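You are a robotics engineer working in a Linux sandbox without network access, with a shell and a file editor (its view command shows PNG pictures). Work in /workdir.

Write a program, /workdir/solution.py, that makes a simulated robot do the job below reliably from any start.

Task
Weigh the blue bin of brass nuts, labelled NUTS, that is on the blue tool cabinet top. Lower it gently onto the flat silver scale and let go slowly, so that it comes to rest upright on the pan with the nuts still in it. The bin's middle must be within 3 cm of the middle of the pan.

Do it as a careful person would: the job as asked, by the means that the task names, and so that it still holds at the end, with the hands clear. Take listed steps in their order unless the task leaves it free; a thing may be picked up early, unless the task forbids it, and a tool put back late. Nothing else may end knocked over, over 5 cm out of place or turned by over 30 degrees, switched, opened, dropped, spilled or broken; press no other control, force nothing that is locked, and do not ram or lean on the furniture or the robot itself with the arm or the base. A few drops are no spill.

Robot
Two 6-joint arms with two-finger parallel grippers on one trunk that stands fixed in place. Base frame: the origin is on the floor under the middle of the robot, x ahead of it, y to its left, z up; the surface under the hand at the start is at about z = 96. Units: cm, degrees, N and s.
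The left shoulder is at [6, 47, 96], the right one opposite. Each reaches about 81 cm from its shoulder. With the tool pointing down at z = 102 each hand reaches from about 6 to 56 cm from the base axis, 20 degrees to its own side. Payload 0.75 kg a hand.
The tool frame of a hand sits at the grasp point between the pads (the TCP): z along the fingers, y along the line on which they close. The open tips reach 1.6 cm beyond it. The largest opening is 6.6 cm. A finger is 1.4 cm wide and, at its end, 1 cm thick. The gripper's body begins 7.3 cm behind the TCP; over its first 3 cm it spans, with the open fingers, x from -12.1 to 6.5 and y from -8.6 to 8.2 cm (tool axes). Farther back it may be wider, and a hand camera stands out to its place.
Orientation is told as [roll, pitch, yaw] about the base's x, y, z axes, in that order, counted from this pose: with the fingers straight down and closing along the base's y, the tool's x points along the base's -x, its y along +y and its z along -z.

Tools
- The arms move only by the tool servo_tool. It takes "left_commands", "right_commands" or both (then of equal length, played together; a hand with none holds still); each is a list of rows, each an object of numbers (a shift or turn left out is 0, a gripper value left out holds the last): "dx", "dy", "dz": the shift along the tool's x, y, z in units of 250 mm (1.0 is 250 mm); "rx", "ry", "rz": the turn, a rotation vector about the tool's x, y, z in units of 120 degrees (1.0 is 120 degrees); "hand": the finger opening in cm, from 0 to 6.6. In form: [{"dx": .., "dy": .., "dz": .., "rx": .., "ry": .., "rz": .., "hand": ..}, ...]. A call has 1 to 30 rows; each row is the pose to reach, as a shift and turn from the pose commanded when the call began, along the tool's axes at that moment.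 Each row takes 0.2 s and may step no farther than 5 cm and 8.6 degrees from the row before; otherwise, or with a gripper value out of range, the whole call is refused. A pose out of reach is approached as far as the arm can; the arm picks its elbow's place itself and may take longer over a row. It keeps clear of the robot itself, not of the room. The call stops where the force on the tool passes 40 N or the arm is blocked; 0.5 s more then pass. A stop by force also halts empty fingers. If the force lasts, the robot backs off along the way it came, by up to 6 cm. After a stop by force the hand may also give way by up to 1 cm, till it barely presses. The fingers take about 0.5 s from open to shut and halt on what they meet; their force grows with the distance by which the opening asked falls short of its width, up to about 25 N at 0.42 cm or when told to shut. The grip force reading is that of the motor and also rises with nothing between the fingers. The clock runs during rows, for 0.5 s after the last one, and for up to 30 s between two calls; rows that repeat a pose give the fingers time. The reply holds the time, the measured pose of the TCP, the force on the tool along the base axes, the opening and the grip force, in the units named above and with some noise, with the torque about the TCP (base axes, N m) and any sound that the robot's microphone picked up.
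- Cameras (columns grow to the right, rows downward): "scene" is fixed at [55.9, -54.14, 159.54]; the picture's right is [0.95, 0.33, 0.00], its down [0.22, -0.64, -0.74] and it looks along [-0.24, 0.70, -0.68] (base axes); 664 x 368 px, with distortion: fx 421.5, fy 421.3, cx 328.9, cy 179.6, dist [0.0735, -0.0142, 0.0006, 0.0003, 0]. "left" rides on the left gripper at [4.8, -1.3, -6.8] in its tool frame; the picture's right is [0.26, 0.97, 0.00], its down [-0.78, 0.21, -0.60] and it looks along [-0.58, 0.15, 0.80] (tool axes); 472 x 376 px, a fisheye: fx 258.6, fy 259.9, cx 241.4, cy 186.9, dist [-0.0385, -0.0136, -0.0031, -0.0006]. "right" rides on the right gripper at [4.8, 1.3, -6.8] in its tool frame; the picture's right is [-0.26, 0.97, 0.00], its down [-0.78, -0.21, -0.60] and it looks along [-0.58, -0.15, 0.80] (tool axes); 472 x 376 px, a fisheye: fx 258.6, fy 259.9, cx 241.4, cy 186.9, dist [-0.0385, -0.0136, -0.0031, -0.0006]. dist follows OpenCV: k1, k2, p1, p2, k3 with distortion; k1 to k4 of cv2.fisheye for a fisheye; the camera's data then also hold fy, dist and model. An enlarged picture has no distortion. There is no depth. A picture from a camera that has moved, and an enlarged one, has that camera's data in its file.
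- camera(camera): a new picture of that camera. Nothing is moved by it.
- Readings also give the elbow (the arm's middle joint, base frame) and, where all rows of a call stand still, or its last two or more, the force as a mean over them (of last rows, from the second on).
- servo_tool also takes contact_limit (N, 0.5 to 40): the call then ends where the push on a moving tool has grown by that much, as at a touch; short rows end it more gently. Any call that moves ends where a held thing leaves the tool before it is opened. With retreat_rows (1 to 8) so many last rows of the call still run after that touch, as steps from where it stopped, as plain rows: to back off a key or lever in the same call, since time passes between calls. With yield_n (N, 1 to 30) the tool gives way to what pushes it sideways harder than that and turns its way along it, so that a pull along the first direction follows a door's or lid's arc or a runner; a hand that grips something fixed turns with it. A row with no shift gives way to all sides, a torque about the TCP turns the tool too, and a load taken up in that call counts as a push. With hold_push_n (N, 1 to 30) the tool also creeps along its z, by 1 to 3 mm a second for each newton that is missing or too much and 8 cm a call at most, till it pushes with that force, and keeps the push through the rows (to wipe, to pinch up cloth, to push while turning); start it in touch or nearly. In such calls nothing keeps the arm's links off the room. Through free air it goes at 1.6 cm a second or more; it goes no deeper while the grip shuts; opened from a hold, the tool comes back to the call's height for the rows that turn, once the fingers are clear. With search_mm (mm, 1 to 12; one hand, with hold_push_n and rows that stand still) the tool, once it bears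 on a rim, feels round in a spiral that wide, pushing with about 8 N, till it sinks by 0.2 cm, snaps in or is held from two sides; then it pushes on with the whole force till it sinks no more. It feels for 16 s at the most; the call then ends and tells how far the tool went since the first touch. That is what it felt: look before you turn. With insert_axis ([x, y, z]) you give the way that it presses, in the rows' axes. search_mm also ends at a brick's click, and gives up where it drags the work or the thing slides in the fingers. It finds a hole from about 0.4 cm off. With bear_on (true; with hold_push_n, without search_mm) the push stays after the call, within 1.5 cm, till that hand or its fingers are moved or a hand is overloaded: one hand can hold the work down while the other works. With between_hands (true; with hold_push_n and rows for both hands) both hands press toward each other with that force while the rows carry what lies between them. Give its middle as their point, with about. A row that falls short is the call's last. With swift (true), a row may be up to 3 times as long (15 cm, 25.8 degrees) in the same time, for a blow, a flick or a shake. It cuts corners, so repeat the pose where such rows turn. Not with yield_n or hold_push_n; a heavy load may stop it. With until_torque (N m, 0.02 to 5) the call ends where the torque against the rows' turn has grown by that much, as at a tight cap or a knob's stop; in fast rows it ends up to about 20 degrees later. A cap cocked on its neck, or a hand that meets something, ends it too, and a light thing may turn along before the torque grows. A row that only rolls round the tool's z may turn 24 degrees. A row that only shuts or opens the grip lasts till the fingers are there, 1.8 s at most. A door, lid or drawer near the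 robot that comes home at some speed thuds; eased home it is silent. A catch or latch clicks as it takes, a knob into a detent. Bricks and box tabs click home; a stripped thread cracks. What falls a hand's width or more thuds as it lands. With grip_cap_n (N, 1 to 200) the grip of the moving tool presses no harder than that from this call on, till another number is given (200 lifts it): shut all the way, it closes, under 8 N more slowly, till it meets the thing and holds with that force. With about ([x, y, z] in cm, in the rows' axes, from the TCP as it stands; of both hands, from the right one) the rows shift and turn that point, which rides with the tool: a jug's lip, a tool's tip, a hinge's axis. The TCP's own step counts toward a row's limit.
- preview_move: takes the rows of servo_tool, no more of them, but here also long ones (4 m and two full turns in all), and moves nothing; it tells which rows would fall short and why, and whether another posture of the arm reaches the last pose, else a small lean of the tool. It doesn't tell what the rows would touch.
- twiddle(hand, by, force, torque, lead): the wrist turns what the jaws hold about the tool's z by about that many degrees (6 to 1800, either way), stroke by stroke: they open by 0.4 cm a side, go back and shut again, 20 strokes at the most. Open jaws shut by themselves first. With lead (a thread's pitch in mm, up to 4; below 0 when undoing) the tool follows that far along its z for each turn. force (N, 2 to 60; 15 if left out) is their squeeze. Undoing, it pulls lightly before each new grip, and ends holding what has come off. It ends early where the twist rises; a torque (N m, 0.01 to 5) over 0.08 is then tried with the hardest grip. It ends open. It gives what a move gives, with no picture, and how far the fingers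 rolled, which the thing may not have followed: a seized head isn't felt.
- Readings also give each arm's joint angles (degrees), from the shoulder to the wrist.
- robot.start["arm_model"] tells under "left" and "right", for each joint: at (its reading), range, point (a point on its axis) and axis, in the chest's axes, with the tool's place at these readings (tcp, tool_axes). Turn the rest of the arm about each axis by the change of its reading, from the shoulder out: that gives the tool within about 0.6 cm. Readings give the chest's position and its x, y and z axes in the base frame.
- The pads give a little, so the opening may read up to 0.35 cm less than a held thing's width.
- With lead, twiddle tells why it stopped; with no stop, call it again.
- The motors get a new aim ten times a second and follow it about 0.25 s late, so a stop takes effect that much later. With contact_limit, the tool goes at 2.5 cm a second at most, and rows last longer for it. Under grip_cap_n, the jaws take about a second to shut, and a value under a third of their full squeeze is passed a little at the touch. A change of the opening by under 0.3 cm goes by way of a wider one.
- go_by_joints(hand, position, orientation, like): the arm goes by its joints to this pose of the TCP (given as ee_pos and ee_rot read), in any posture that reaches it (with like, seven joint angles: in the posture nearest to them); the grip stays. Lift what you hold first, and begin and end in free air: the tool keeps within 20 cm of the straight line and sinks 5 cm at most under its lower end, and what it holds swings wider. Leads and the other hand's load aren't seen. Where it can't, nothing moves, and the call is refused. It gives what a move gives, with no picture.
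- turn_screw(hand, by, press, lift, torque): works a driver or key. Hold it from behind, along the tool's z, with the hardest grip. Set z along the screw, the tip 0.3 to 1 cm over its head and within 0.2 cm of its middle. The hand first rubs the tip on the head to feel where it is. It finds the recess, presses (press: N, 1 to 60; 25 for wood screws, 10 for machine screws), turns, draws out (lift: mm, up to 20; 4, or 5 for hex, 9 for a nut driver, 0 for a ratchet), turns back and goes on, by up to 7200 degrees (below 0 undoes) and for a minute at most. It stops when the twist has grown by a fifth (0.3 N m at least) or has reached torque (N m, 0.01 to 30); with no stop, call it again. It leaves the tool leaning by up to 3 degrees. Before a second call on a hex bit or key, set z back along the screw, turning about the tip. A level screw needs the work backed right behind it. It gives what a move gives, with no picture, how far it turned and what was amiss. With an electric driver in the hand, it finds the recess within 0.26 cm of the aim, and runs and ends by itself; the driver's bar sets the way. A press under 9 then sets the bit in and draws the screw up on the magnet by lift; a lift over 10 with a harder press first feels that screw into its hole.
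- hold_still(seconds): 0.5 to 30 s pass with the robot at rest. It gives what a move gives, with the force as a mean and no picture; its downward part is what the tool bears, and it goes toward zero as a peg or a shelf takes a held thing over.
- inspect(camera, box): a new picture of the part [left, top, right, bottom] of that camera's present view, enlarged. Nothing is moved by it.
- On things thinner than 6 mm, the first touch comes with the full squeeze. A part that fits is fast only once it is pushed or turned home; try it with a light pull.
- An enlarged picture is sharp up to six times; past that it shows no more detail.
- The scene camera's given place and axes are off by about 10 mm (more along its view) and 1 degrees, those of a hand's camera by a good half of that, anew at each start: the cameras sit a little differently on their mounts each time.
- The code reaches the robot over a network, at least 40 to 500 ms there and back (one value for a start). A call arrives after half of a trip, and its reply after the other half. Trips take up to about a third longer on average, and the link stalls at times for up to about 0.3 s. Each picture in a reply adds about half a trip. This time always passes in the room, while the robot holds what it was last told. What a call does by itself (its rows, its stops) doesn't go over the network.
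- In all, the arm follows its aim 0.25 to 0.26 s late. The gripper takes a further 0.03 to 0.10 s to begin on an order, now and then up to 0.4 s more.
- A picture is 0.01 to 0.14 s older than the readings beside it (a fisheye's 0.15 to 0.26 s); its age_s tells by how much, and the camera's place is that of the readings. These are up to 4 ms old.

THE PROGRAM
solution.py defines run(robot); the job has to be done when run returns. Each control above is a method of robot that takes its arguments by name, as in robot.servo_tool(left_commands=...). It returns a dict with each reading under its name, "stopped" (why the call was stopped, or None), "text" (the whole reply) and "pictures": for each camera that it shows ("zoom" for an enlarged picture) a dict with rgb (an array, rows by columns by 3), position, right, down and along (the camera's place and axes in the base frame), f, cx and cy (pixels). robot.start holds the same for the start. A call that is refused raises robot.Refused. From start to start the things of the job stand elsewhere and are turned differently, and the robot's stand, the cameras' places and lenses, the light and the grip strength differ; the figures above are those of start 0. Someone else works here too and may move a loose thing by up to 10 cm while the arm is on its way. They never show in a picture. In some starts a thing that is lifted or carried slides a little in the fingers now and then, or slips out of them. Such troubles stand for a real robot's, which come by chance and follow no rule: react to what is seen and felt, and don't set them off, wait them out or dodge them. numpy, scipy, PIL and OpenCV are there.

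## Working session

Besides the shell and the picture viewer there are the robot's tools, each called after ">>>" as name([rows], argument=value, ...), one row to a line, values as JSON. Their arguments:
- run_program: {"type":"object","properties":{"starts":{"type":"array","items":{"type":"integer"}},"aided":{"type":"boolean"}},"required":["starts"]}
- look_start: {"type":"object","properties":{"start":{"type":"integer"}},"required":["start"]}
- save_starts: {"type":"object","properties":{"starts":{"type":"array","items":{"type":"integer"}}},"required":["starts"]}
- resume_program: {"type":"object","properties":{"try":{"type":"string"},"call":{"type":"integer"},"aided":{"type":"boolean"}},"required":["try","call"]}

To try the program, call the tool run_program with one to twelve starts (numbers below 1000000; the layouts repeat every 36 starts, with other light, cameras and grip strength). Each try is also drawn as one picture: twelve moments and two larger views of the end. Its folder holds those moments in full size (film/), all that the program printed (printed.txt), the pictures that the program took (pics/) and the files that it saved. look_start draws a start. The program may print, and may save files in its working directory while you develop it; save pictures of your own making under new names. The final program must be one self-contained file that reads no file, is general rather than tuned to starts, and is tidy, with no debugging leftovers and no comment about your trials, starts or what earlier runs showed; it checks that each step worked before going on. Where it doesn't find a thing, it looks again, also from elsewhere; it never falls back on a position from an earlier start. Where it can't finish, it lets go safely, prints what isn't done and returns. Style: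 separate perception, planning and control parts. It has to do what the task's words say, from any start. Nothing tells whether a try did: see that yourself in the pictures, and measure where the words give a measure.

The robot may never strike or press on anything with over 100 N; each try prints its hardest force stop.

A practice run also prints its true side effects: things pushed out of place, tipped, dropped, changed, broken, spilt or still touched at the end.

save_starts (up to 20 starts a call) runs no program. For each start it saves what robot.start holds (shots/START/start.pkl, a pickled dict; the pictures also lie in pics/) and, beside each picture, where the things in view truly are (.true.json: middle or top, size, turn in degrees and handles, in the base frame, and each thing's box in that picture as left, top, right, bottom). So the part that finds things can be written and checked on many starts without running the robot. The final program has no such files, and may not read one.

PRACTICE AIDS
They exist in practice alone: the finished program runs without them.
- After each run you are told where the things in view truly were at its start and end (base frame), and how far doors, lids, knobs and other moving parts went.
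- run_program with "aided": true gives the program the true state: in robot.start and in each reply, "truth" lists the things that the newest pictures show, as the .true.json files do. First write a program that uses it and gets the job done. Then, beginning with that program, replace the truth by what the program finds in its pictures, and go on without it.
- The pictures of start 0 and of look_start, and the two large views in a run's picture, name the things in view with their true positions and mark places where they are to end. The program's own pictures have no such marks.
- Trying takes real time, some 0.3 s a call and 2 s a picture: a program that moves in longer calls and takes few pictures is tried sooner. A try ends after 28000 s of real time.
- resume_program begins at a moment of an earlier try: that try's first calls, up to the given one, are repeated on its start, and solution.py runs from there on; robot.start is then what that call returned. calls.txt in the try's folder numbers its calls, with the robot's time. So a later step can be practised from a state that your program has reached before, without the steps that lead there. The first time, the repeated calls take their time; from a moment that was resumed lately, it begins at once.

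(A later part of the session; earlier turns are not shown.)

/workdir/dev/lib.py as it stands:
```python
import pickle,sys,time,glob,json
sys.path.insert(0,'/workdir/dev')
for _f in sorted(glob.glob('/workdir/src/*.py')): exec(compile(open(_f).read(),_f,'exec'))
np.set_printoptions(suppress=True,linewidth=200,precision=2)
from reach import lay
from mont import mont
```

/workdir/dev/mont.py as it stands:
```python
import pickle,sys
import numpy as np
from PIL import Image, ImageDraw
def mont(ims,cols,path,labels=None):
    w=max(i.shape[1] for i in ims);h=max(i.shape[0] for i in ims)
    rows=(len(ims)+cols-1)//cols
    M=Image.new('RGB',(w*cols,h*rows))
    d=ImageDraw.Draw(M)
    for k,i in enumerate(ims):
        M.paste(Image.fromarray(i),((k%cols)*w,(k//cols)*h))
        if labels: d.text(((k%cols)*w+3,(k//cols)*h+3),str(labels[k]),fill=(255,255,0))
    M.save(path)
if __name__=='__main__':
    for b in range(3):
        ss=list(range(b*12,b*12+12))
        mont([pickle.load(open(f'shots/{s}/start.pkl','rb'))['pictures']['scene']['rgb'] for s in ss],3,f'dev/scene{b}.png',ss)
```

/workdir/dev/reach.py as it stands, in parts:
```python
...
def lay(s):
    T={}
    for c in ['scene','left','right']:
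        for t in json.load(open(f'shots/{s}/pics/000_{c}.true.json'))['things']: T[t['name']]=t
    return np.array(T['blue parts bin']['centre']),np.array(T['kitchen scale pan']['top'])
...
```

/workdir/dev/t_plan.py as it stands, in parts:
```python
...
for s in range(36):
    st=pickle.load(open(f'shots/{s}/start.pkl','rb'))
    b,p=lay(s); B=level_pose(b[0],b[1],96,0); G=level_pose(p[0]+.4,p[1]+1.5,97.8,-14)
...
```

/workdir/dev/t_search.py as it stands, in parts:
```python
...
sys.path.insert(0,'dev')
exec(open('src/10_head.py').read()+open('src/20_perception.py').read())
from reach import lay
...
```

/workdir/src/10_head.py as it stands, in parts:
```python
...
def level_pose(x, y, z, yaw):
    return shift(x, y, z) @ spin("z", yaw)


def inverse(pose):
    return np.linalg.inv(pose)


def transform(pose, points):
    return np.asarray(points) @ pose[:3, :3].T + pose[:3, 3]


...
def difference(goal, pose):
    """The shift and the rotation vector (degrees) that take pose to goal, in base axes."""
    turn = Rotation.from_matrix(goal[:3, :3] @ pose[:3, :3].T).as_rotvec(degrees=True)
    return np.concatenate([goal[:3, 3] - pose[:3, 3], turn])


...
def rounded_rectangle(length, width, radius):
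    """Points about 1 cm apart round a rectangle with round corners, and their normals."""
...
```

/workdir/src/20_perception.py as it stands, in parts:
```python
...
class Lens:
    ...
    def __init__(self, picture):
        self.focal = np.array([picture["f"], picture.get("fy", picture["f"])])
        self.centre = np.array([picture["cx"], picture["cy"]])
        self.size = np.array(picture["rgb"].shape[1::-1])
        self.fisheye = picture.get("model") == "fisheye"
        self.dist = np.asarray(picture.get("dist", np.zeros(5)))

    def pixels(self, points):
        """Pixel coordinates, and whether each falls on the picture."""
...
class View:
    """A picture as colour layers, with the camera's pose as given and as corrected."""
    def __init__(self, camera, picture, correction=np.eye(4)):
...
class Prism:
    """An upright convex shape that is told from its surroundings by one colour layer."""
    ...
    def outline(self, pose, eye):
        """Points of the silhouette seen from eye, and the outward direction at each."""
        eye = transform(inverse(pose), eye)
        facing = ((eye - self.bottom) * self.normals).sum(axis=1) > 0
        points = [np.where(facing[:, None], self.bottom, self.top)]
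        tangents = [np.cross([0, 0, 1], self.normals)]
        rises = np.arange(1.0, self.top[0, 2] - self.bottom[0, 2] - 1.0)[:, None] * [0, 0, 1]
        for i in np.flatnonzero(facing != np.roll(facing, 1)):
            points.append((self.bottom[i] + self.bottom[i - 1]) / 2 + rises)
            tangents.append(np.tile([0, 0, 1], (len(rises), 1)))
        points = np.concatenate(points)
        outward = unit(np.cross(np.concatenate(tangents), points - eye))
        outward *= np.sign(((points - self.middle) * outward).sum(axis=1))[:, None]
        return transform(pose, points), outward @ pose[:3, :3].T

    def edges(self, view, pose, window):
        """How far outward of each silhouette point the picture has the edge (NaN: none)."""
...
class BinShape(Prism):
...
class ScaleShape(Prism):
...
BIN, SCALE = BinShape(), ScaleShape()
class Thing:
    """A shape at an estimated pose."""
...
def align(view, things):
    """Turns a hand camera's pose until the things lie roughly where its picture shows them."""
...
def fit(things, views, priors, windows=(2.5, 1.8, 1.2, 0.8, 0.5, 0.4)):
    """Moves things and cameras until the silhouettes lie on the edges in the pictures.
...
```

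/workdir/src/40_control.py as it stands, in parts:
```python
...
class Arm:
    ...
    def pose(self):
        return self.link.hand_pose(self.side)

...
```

```bash
cd /workdir && ls runs/009_start5 && cat > dev/t_show.py <<'E'
exec(open('/workdir/dev/lib.py').read())
ims=[];lab=[]
for s in sys.argv[1:]:
    d=pickle.load(open(f'runs/009_start{s}/data.pkl','rb'))
    print(s,d['err'],[d[c+'_box'] for c in ('scene','left','right')])
    for c in ('left','right'): ims.append(d[c]['pictures'][c]['rgb']); lab.append(f'{s} {c}')
    for c in ('scene','left','right'): ims.append(d[c+'_zoom']['pictures']['zoom']['rgb']); lab.append(f'{s} {c} z')
for k in ('left','left_zoom'): print([{a:(b if a!='rgb' else b.shape) for a,b in p.items()} for p in d[k]['pictures'].values()], list(d[k].keys()))
ims=[cv2.resize(i,None,fx=.6,fy=.6,interpolation=cv2.INTER_AREA) for i in ims]
mont(ims,5,'dev/m.png',lab)
E
python3 dev/t_show.py 5 8 9 13 24 32
```

```text
calls.txt
data.pkl
film
film.png
pics
printed.txt
solution.py
5 [array([ 0.19,  0.48, -0.26, -0.72, -0.06,  0.14]), array([ 0.21,  0.32,  0.47, -1.09,  0.08, -0.05])] [[235, 68, 436, 234], [58, 0, 398, 183], [74, 0, 356, 185]]
8 [array([ 0.05, -0.02,  0.11, -0.53, -0.02, -0.6 ]), array([-0.11, -0.25,  0.46,  1.1 , -0.55,  0.3 ])] [[173, 82, 351, 261], [124, 0, 378, 180], [78, 0, 428, 186]]
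9 [array([ 0.15, -0.08,  0.02, -0.67,  0.32, -0.32]), array([ 0.12,  0.29, -0.03, -0.35,  0.44,  0.16])] [[182, 92, 435, 291], [112, 0, 374, 166], [27, 0, 447, 197]]
13 [array([-0.35,  0.26,  0.33, -0.41, -0.81,  0.14]), array([ 0.18,  0.21,  0.78, -1.36,  0.02, -0.21])] [[247, 101, 407, 233], [40, 11, 432, 182], [75, 0, 378, 179]]
24 [array([-0.11, -0.34,  0.47,  0.44, -0.47,  0.14]), array([ 0.18, -0.2 , -0.3 ,  0.17,  0.  , -0.22])] [[233, 64, 509, 368], [74, 0, 440, 220], [120, 0, 407, 174]]
32 [array([-0.22, -0.28,  0.16,  0.3 , -0.85, -0.37]), array([ 0.19,  0.18, -0.22,  0.02, -0.13,  0.22])] [[228, 130, 481, 333], [123, 0, 383, 180], [20, 0, 446, 211]]
[{'position': array([ 31.  ,  29.95, 131.94]), 'right': array([ 0.87,  0.47, -0.16]), 'down': array([ 0.29, -0.22,  0.93]), 'along': array([ 0.4 , -0.85, -0.33]), 'f': 258.6, 'cx': 241.4, 'cy': 186.9, 'fy': 259.9, 'dist': array([-0.04, -0.01, -0.  , -0.  ]), 'model': 'fisheye', 'age_s': 0.202, 'rgb': (376, 472, 3)}] ['stopped', 'text', 'taken', 'truth', 'pictures']
[{'position': array([ 31.  ,  29.95, 131.94]), 'right': array([ 0.87,  0.47, -0.16]), 'down': array([ 0.29, -0.22,  0.93]), 'along': array([ 0.4 , -0.85, -0.33]), 'f': 312.9, 'cx': 206.7, 'cy': 414.0, 'age_s': 0.201, 'rgb': (472, 472, 3)}] ['stopped', 'text', '1.21 times; it has an f, cx and cy of its own', 'truth', 'pictures']
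```

View /workdir/dev/m.png

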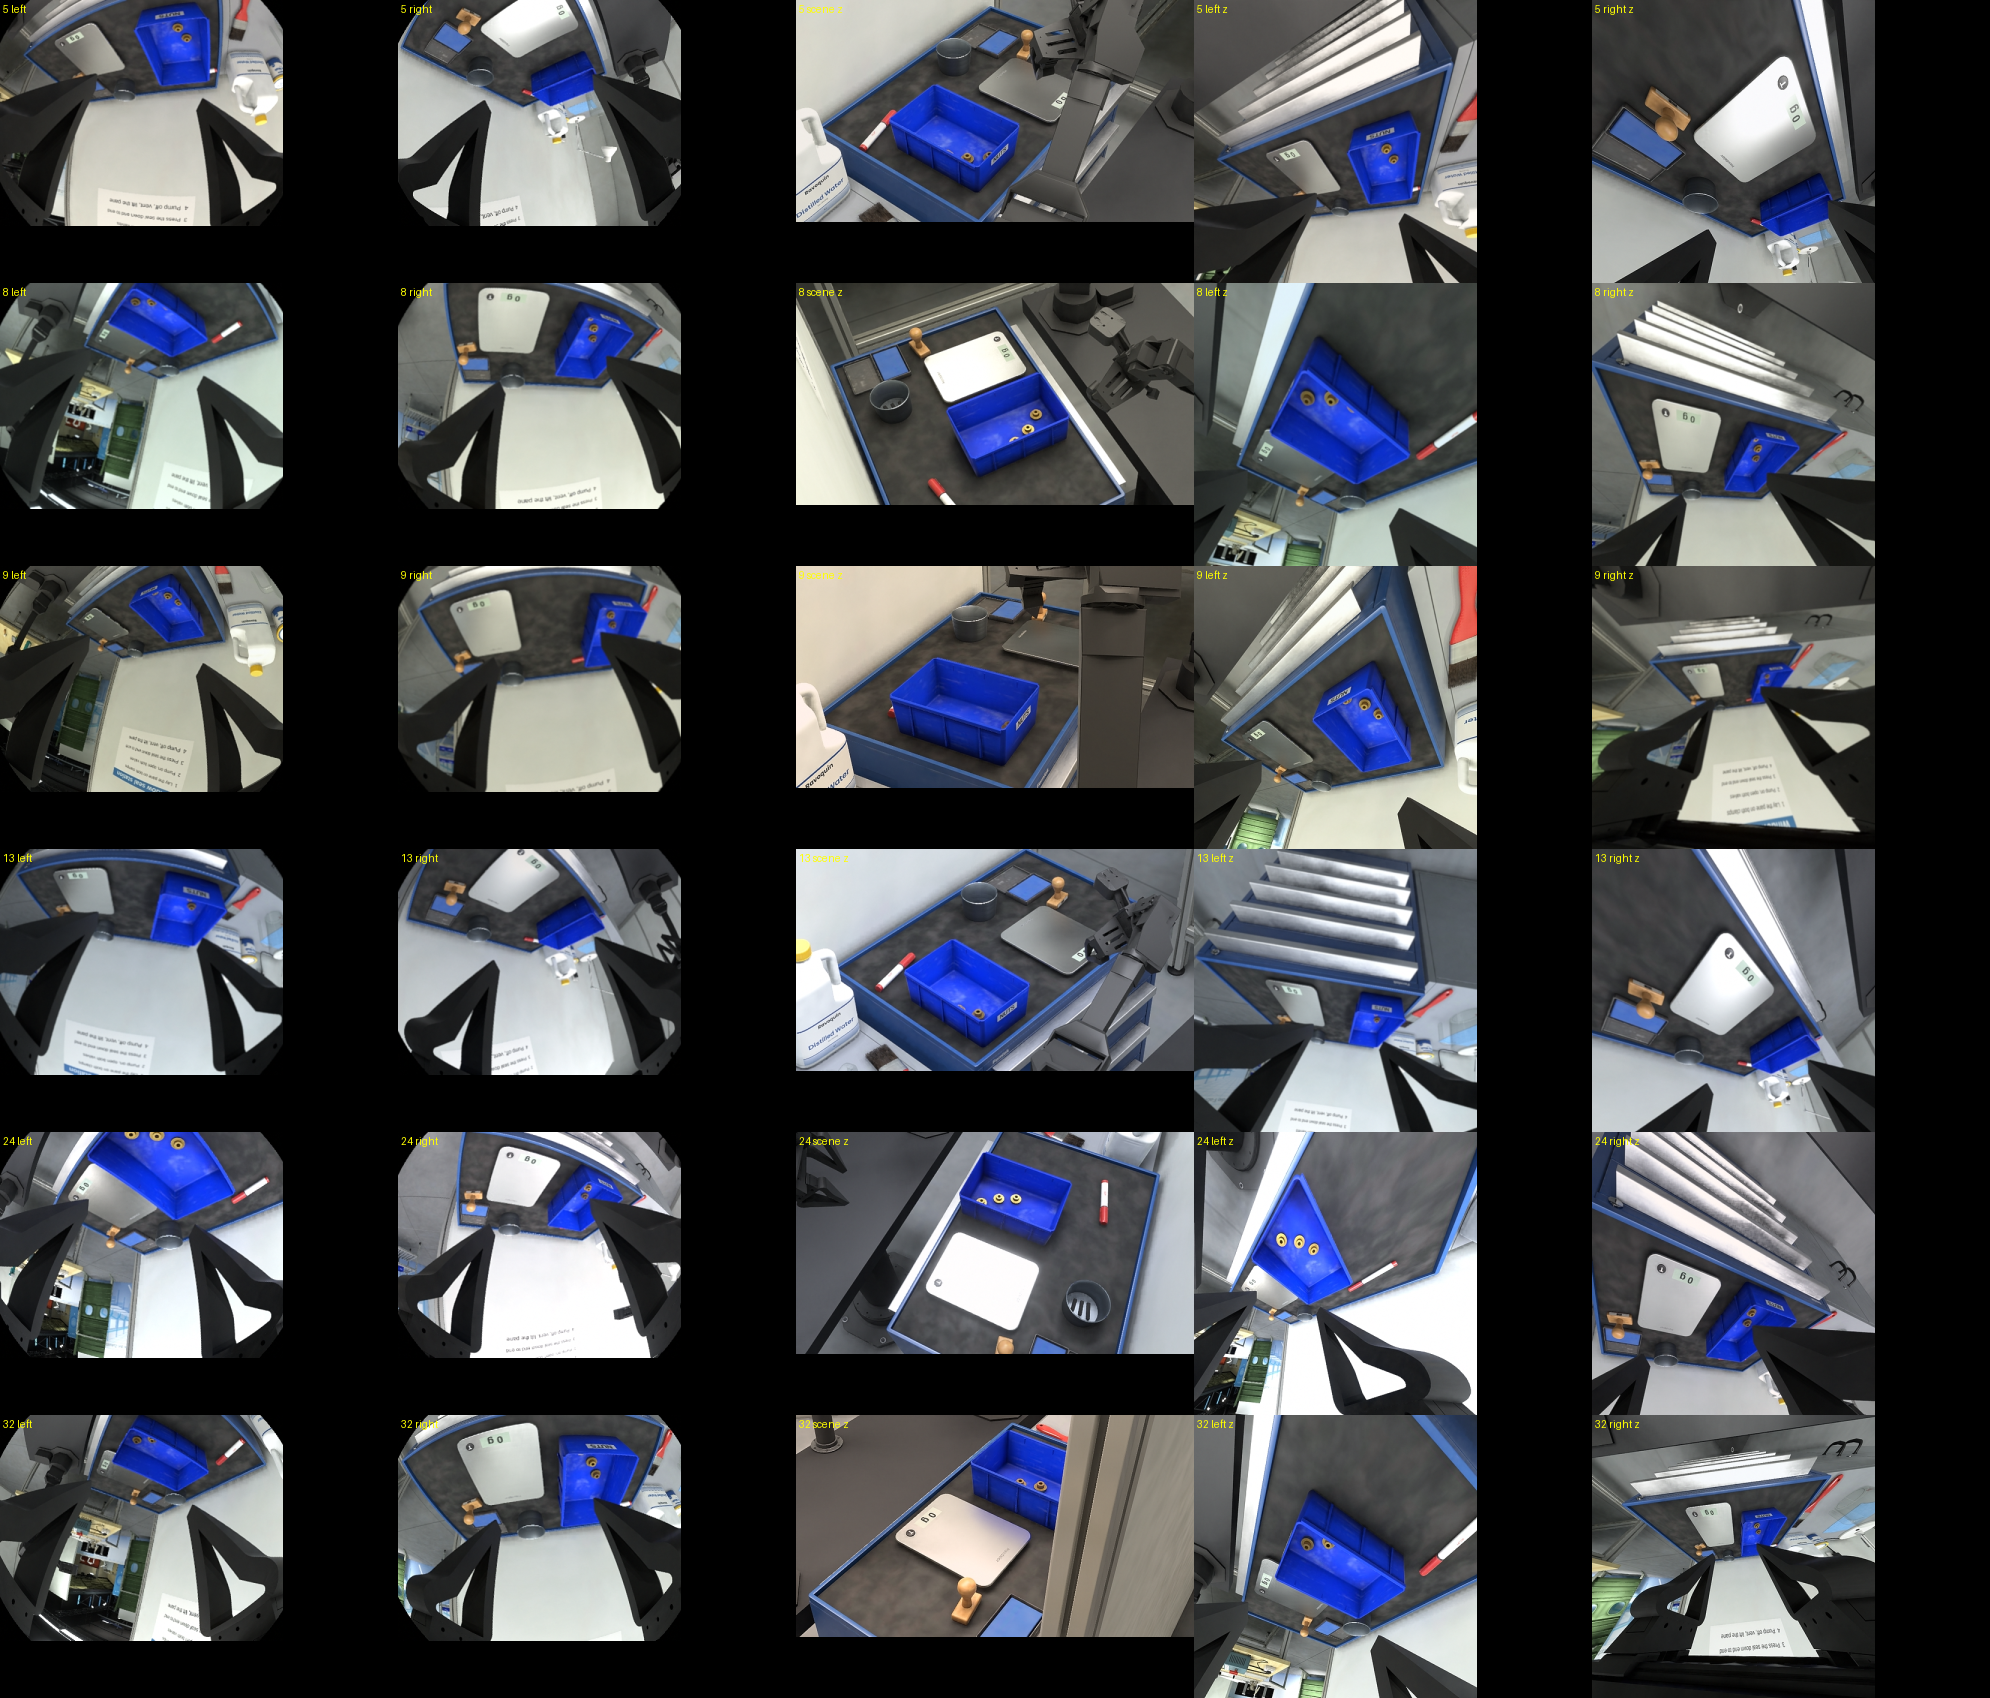

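```bash
cd /workdir && cat >> dev/lib.py <<'E'
def draw(pic,view,things,scale=1,window=.6):
    im=cv2.resize(pic['rgb'],None,fx=scale,fy=scale,interpolation=cv2.INTER_CUBIC)
    for t in things:
        pts,out,found,_=t.shape.edges(view,t.pose,window)
        px,ins=view.lens.pixels(transform(inverse(view.pose),pts))
        for p,i,f in zip(px,ins,found):
            if i: cv2.circle(im,tuple(int(round(v*16)) for v in (p+.5)*scale-.5),20,(255,0,0) if not abs(f)<.3 else (0,255,0),-1,cv2.LINE_AA,4)
    return im
E
cat > dev/t_cal.py <<'E'
exec(open('/workdir/dev/lib.py').read())
ims=[]
for s in (5,8,24,13):
    d=pickle.load(open(f'runs/009_start{s}/data.pkl','rb'))
    b,p=lay(s); B=Thing(BIN,level_pose(b[0],b[1],96,0)); S=Thing(SCALE,level_pose(*p,0))
    pic=d['scene_zoom']['pictures']['zoom']; v=View('scene',pic)
    align(v,[B,S])
    fit([B,S],[v],{v:(v.given,[1,1,1,1,1,1])})
    print(s,difference(v.pose,v.given))
    im=draw(pic,v,[B,S],3)
    px,_=v.lens.pixels(transform(inverse(v.pose),np.array([(b+p)/2])))
    x,y=(px[0]*3).astype(int); ims.append(im[max(y-380,0):y+380,max(x-490,0):x+490])
mont(ims,2,'dev/m.png')
E
python3 dev/t_cal.py
```

```text
5 [-1.62  2.96  1.13 -1.7   0.24 -0.88]
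8 [ 0.46  2.27  0.77 -0.7   0.19 -0.73]
24 [ 0.28  1.36 -0.36 -1.06 -0.45  0.76]
13 [-0.43  1.59 -0.43 -0.5  -0.47  0.49]
```

View /workdir/dev/m.png

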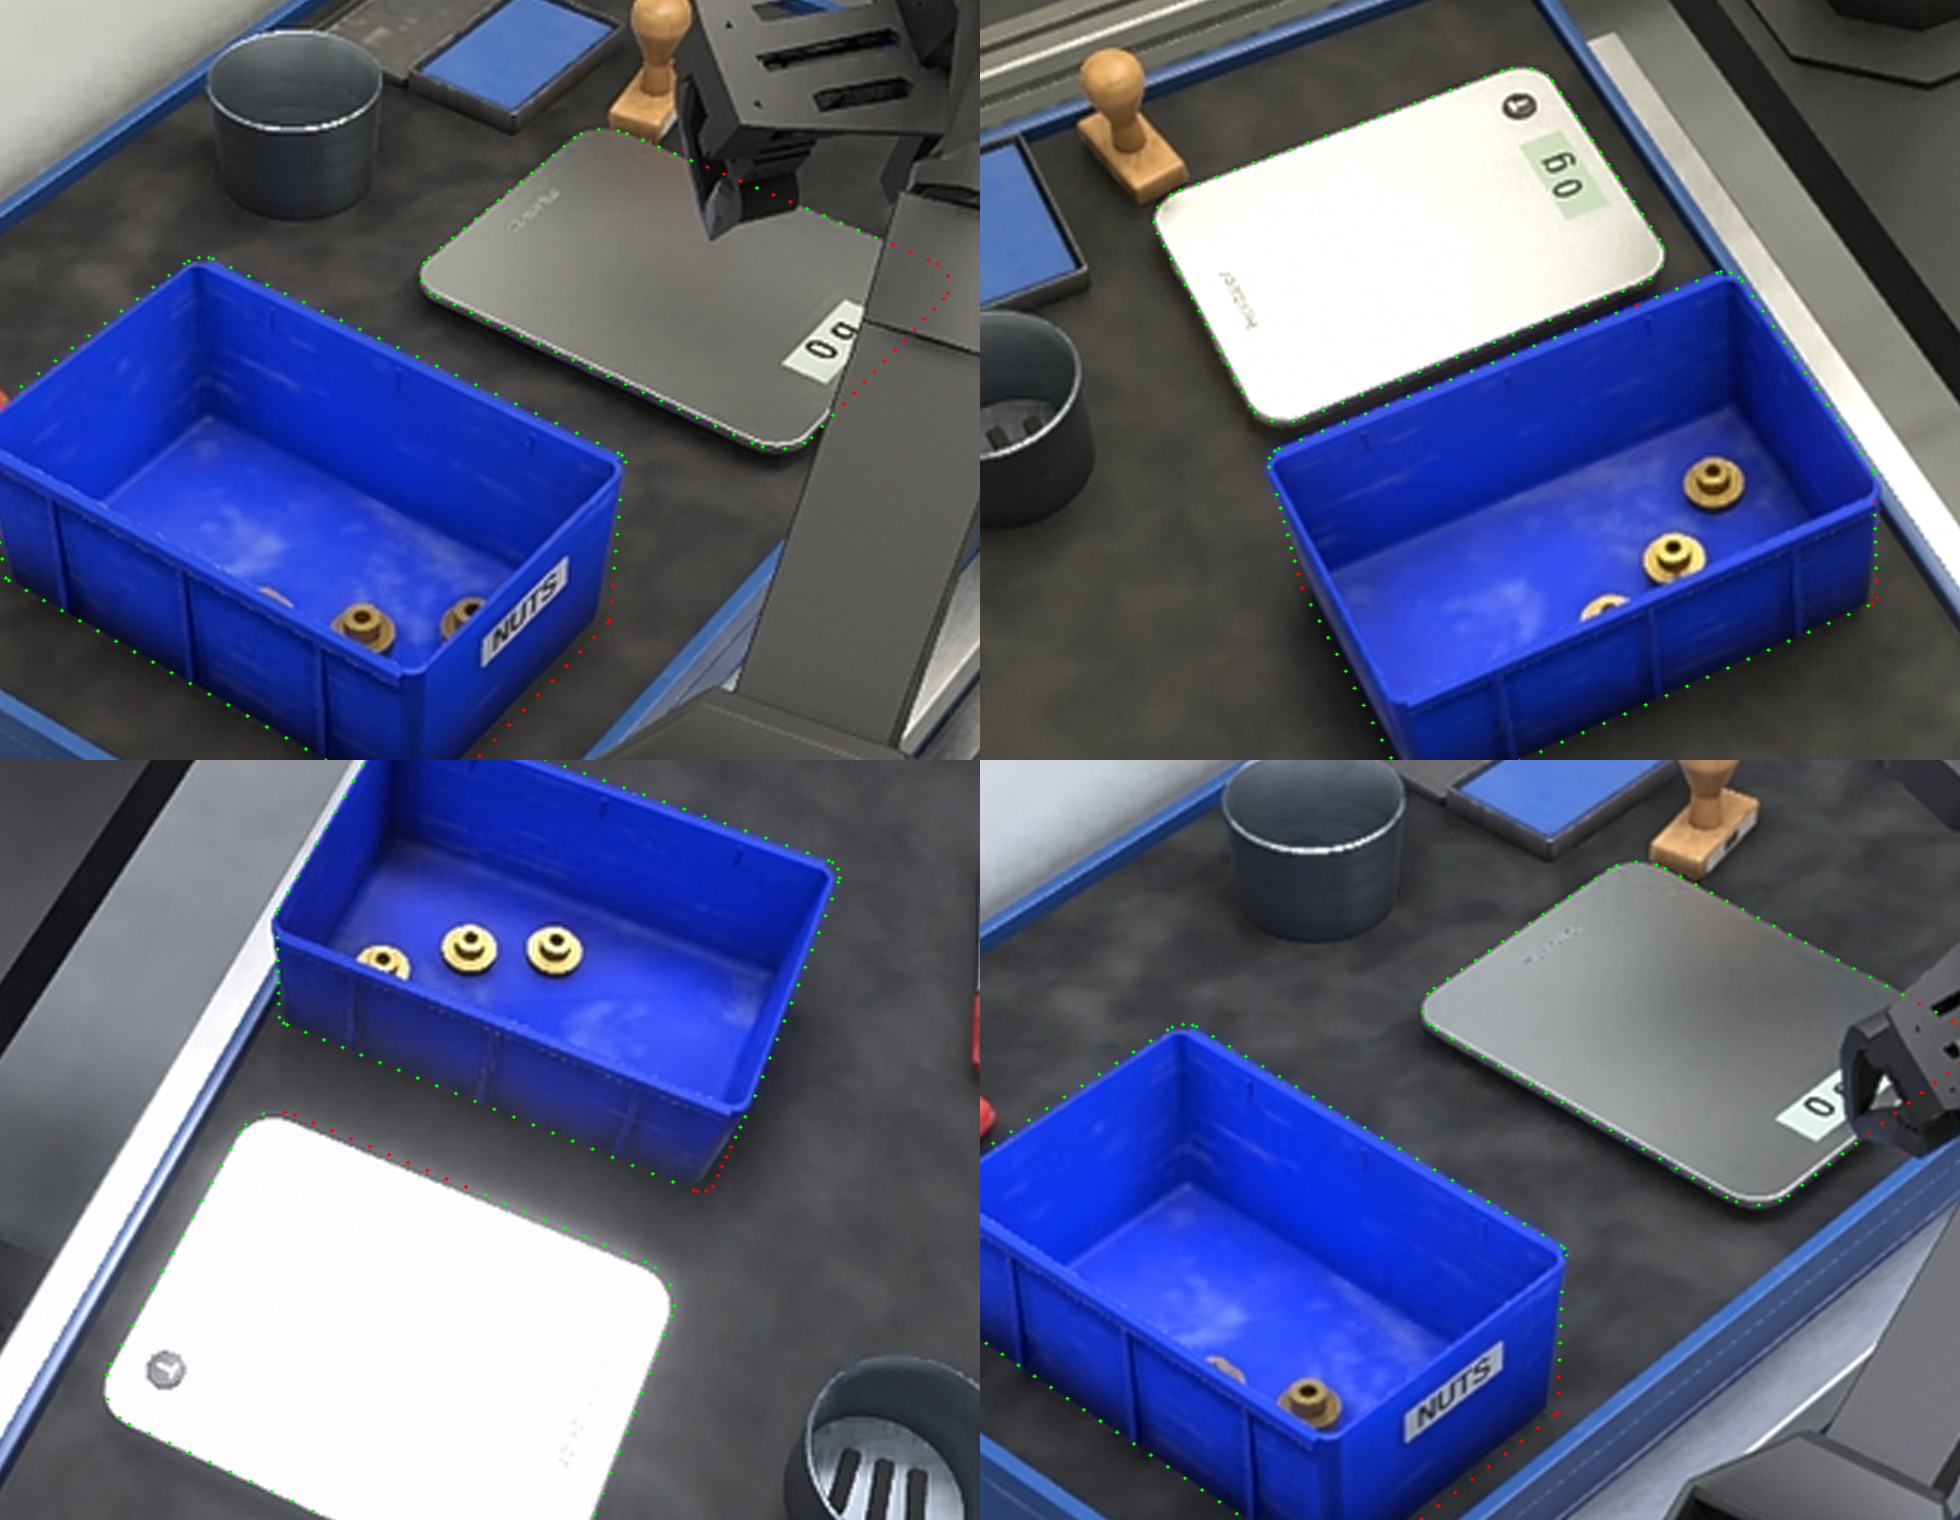

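```bash
cd /workdir && python3 - <<'E'
import re
s=open('src/20_perception.py').read()
old=s[s.index("        rises = np.arange(1.0"):s.index("        points = np.concatenate(points)")]
new='''        parts = np.linspace(0, 1, int(self.top[0, 2] - self.bottom[0, 2]) + 1)[1:-1, None]
        for i in np.flatnonzero(facing != np.roll(facing, 1)):
            foot, head = ((ring[i] + ring[i - 1]) / 2 for ring in (self.bottom, self.top))
            points.append(foot + parts * (head - foot))
            tangents.append(np.tile(head - foot, (len(parts), 1)))
'''
s=s.replace(old,new)
open('src/20_perception.py','w').write(s)
E
cat > dev/t_cal2.py <<'E'
exec(open('/workdir/dev/lib.py').read())
names='topL topW botL botW H botZ rad SL SW Srad Sthick Sz Sx'.split()
P=np.array([23.5,15,23,14.3,8.8,0,.9,22,17,2,.3,0,-1.8])
def shapes(P):
    B,S=BinShape(),ScaleShape()
    ring,n=rounded_rectangle(23.5,15,.9); core=ring-.9*n
    def mk(core,n,L0,W0,r0,L,W,r,z): return core*[(L/2-r)/(L0/2-r0),(W/2-r)/(W0/2-r0),0]+r*n+[0,0,z]
    Prism.__init__(B,mk(core,n,23.5,15,.9,P[0],P[1],P[6],P[4]),mk(core,n,23.5,15,.9,P[2],P[3],P[6],P[5]),n)
    ring,n=rounded_rectangle(22,17,2); core=ring-2*n
    Prism.__init__(S,mk(core,n,22,17,2,P[7],P[8],P[9],P[11])+[P[12],0,0],mk(core,n,22,17,2,P[7],P[8],P[9],P[11]-P[10])+[P[12],0,0],n)
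    return B,S
def data(kind):
    D=[]
    for f in sorted(glob.glob('runs/009_start*/data.pkl')):
        s=int(f.split('start')[1].split('/')[0]); d=pickle.load(open(f,'rb'))
        if kind=='zoom': D.append((s,View('scene',d['scene_zoom']['pictures']['zoom']),[.6]*3+[.6]*3))
        if kind=='hand':
            for c in ('left','right'): D.append((s,View(c,d[c]['pictures'][c]),[.7]*3+[3]*3))
    if kind=='scene':
        for s in range(36): D.append((s,View('scene',pickle.load(open(f'shots/{s}/start.pkl','rb'))['pictures']['scene']),[.6]*6))
    return D
P0=P.copy()
for kinds in (['zoom'],['hand'],['scene'],['zoom','hand','scene']):
  D=sum((data(k) for k in kinds),[]); P=P0.copy()
  for it in range(5):
    sh=shapes(P); A=np.diag(1/np.array([.5,.5,.5,.5,.05,.1,.5,.5,.5,.5,.3,.02,.02])**2); g=A@(P0-P); res=[]
    pert=[shapes(P+np.eye(len(P))[k]*1e-3) for k in range(len(P))]
    for s,v,sp in D:
        b,p=lay(s); T=[Thing(sh[0],level_pose(b[0],b[1],96,0)),Thing(sh[1],level_pose(*p,0))]
        if it==0: align(v,T); fit(T,[v],{v:(v.given,sp)})
        else: fit(T,[v],{v:(v.given,sp)},windows=(.5,))
        Jc,Js,r,w=[],[],[],[]
        for j,t in enumerate(T):
            pts,out,found,pix=t.shape.edges(v,t.pose,.5)
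            cols=[]
            for q in pert:
                p2=q[j].outline(t.pose,v.pose[:3,3])[0]
                c=((p2-pts)*out).sum(1)/1e-3 if p2.shape==pts.shape else np.zeros(len(pts))
                cols.append(np.where(abs(c)>3,0,c))
            Js.append(np.array(cols).T); Jc.append(-np.hstack([out,np.radians(np.cross(pts-v.pose[:3,3],out))]))
            r.append(np.nan_to_num(found)); w.append(np.nan_to_num(1/(1+(found/.25)**2)**2)/(.1**2+pix**2)); res+=list(found[np.isfinite(found)])
        Jc,Js,r,w=map(np.concatenate,(Jc,Js,r,w)); W=np.diag(np.array(sp)**-2.)
        Acc=Jc.T@(w[:,None]*Jc)+W; Acs=Jc.T@(w[:,None]*Js); gc=Jc.T@(w*r)+W@difference(v.given,v.pose)
        A+=Js.T@(w[:,None]*Js)-Acs.T@np.linalg.solve(Acc,Acs); g+=Js.T@(w*r)-Acs.T@np.linalg.solve(Acc,gc)
    P=P+np.linalg.solve(A,g)
  print(kinds,' '.join(f'{n}={x:.2f}' for n,x in zip(names,P)),'mad %.3f'%np.median(np.abs(res)))
  if len(kinds)==1: print('   rms corr',np.sqrt(np.mean([difference(v.pose,v.given)**2 for s,v,sp in D],0)))
E
python3 dev/t_cal2.py
```

```text
['zoom'] topL=23.49 topW=15.81 botL=22.56 botW=14.02 H=8.82 botZ=0.23 rad=0.92 SL=21.83 SW=16.72 Srad=1.94 Sthick=0.44 Sz=-0.01 Sx=-1.81 mad 0.028
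   rms corr [0.69 0.87 0.8  0.63 0.49 0.5 ]
['hand'] topL=23.75 topW=15.88 botL=22.81 botW=14.51 H=8.77 botZ=0.41 rad=1.24 SL=21.81 SW=16.91 Srad=2.05 Sthick=0.48 Sz=-0.01 Sx=-1.81 mad 0.037
   rms corr [0.51 0.67 0.53 1.97 2.15 2.23]
['scene'] topL=23.77 topW=16.10 botL=22.83 botW=14.14 H=8.81 botZ=0.31 rad=1.27 SL=21.92 SW=16.84 Srad=2.03 Sthick=0.36 Sz=-0.01 Sx=-1.81 mad 0.046
   rms corr [0.44 0.65 0.7  0.63 0.46 0.54]
['zoom', 'hand', 'scene'] topL=23.73 topW=16.01 botL=22.83 botW=14.36 H=8.83 botZ=0.45 rad=1.25 SL=21.91 SW=16.89 Srad=2.04 Sthick=0.32 Sz=-0.02 Sx=-1.82 mad 0.042
```

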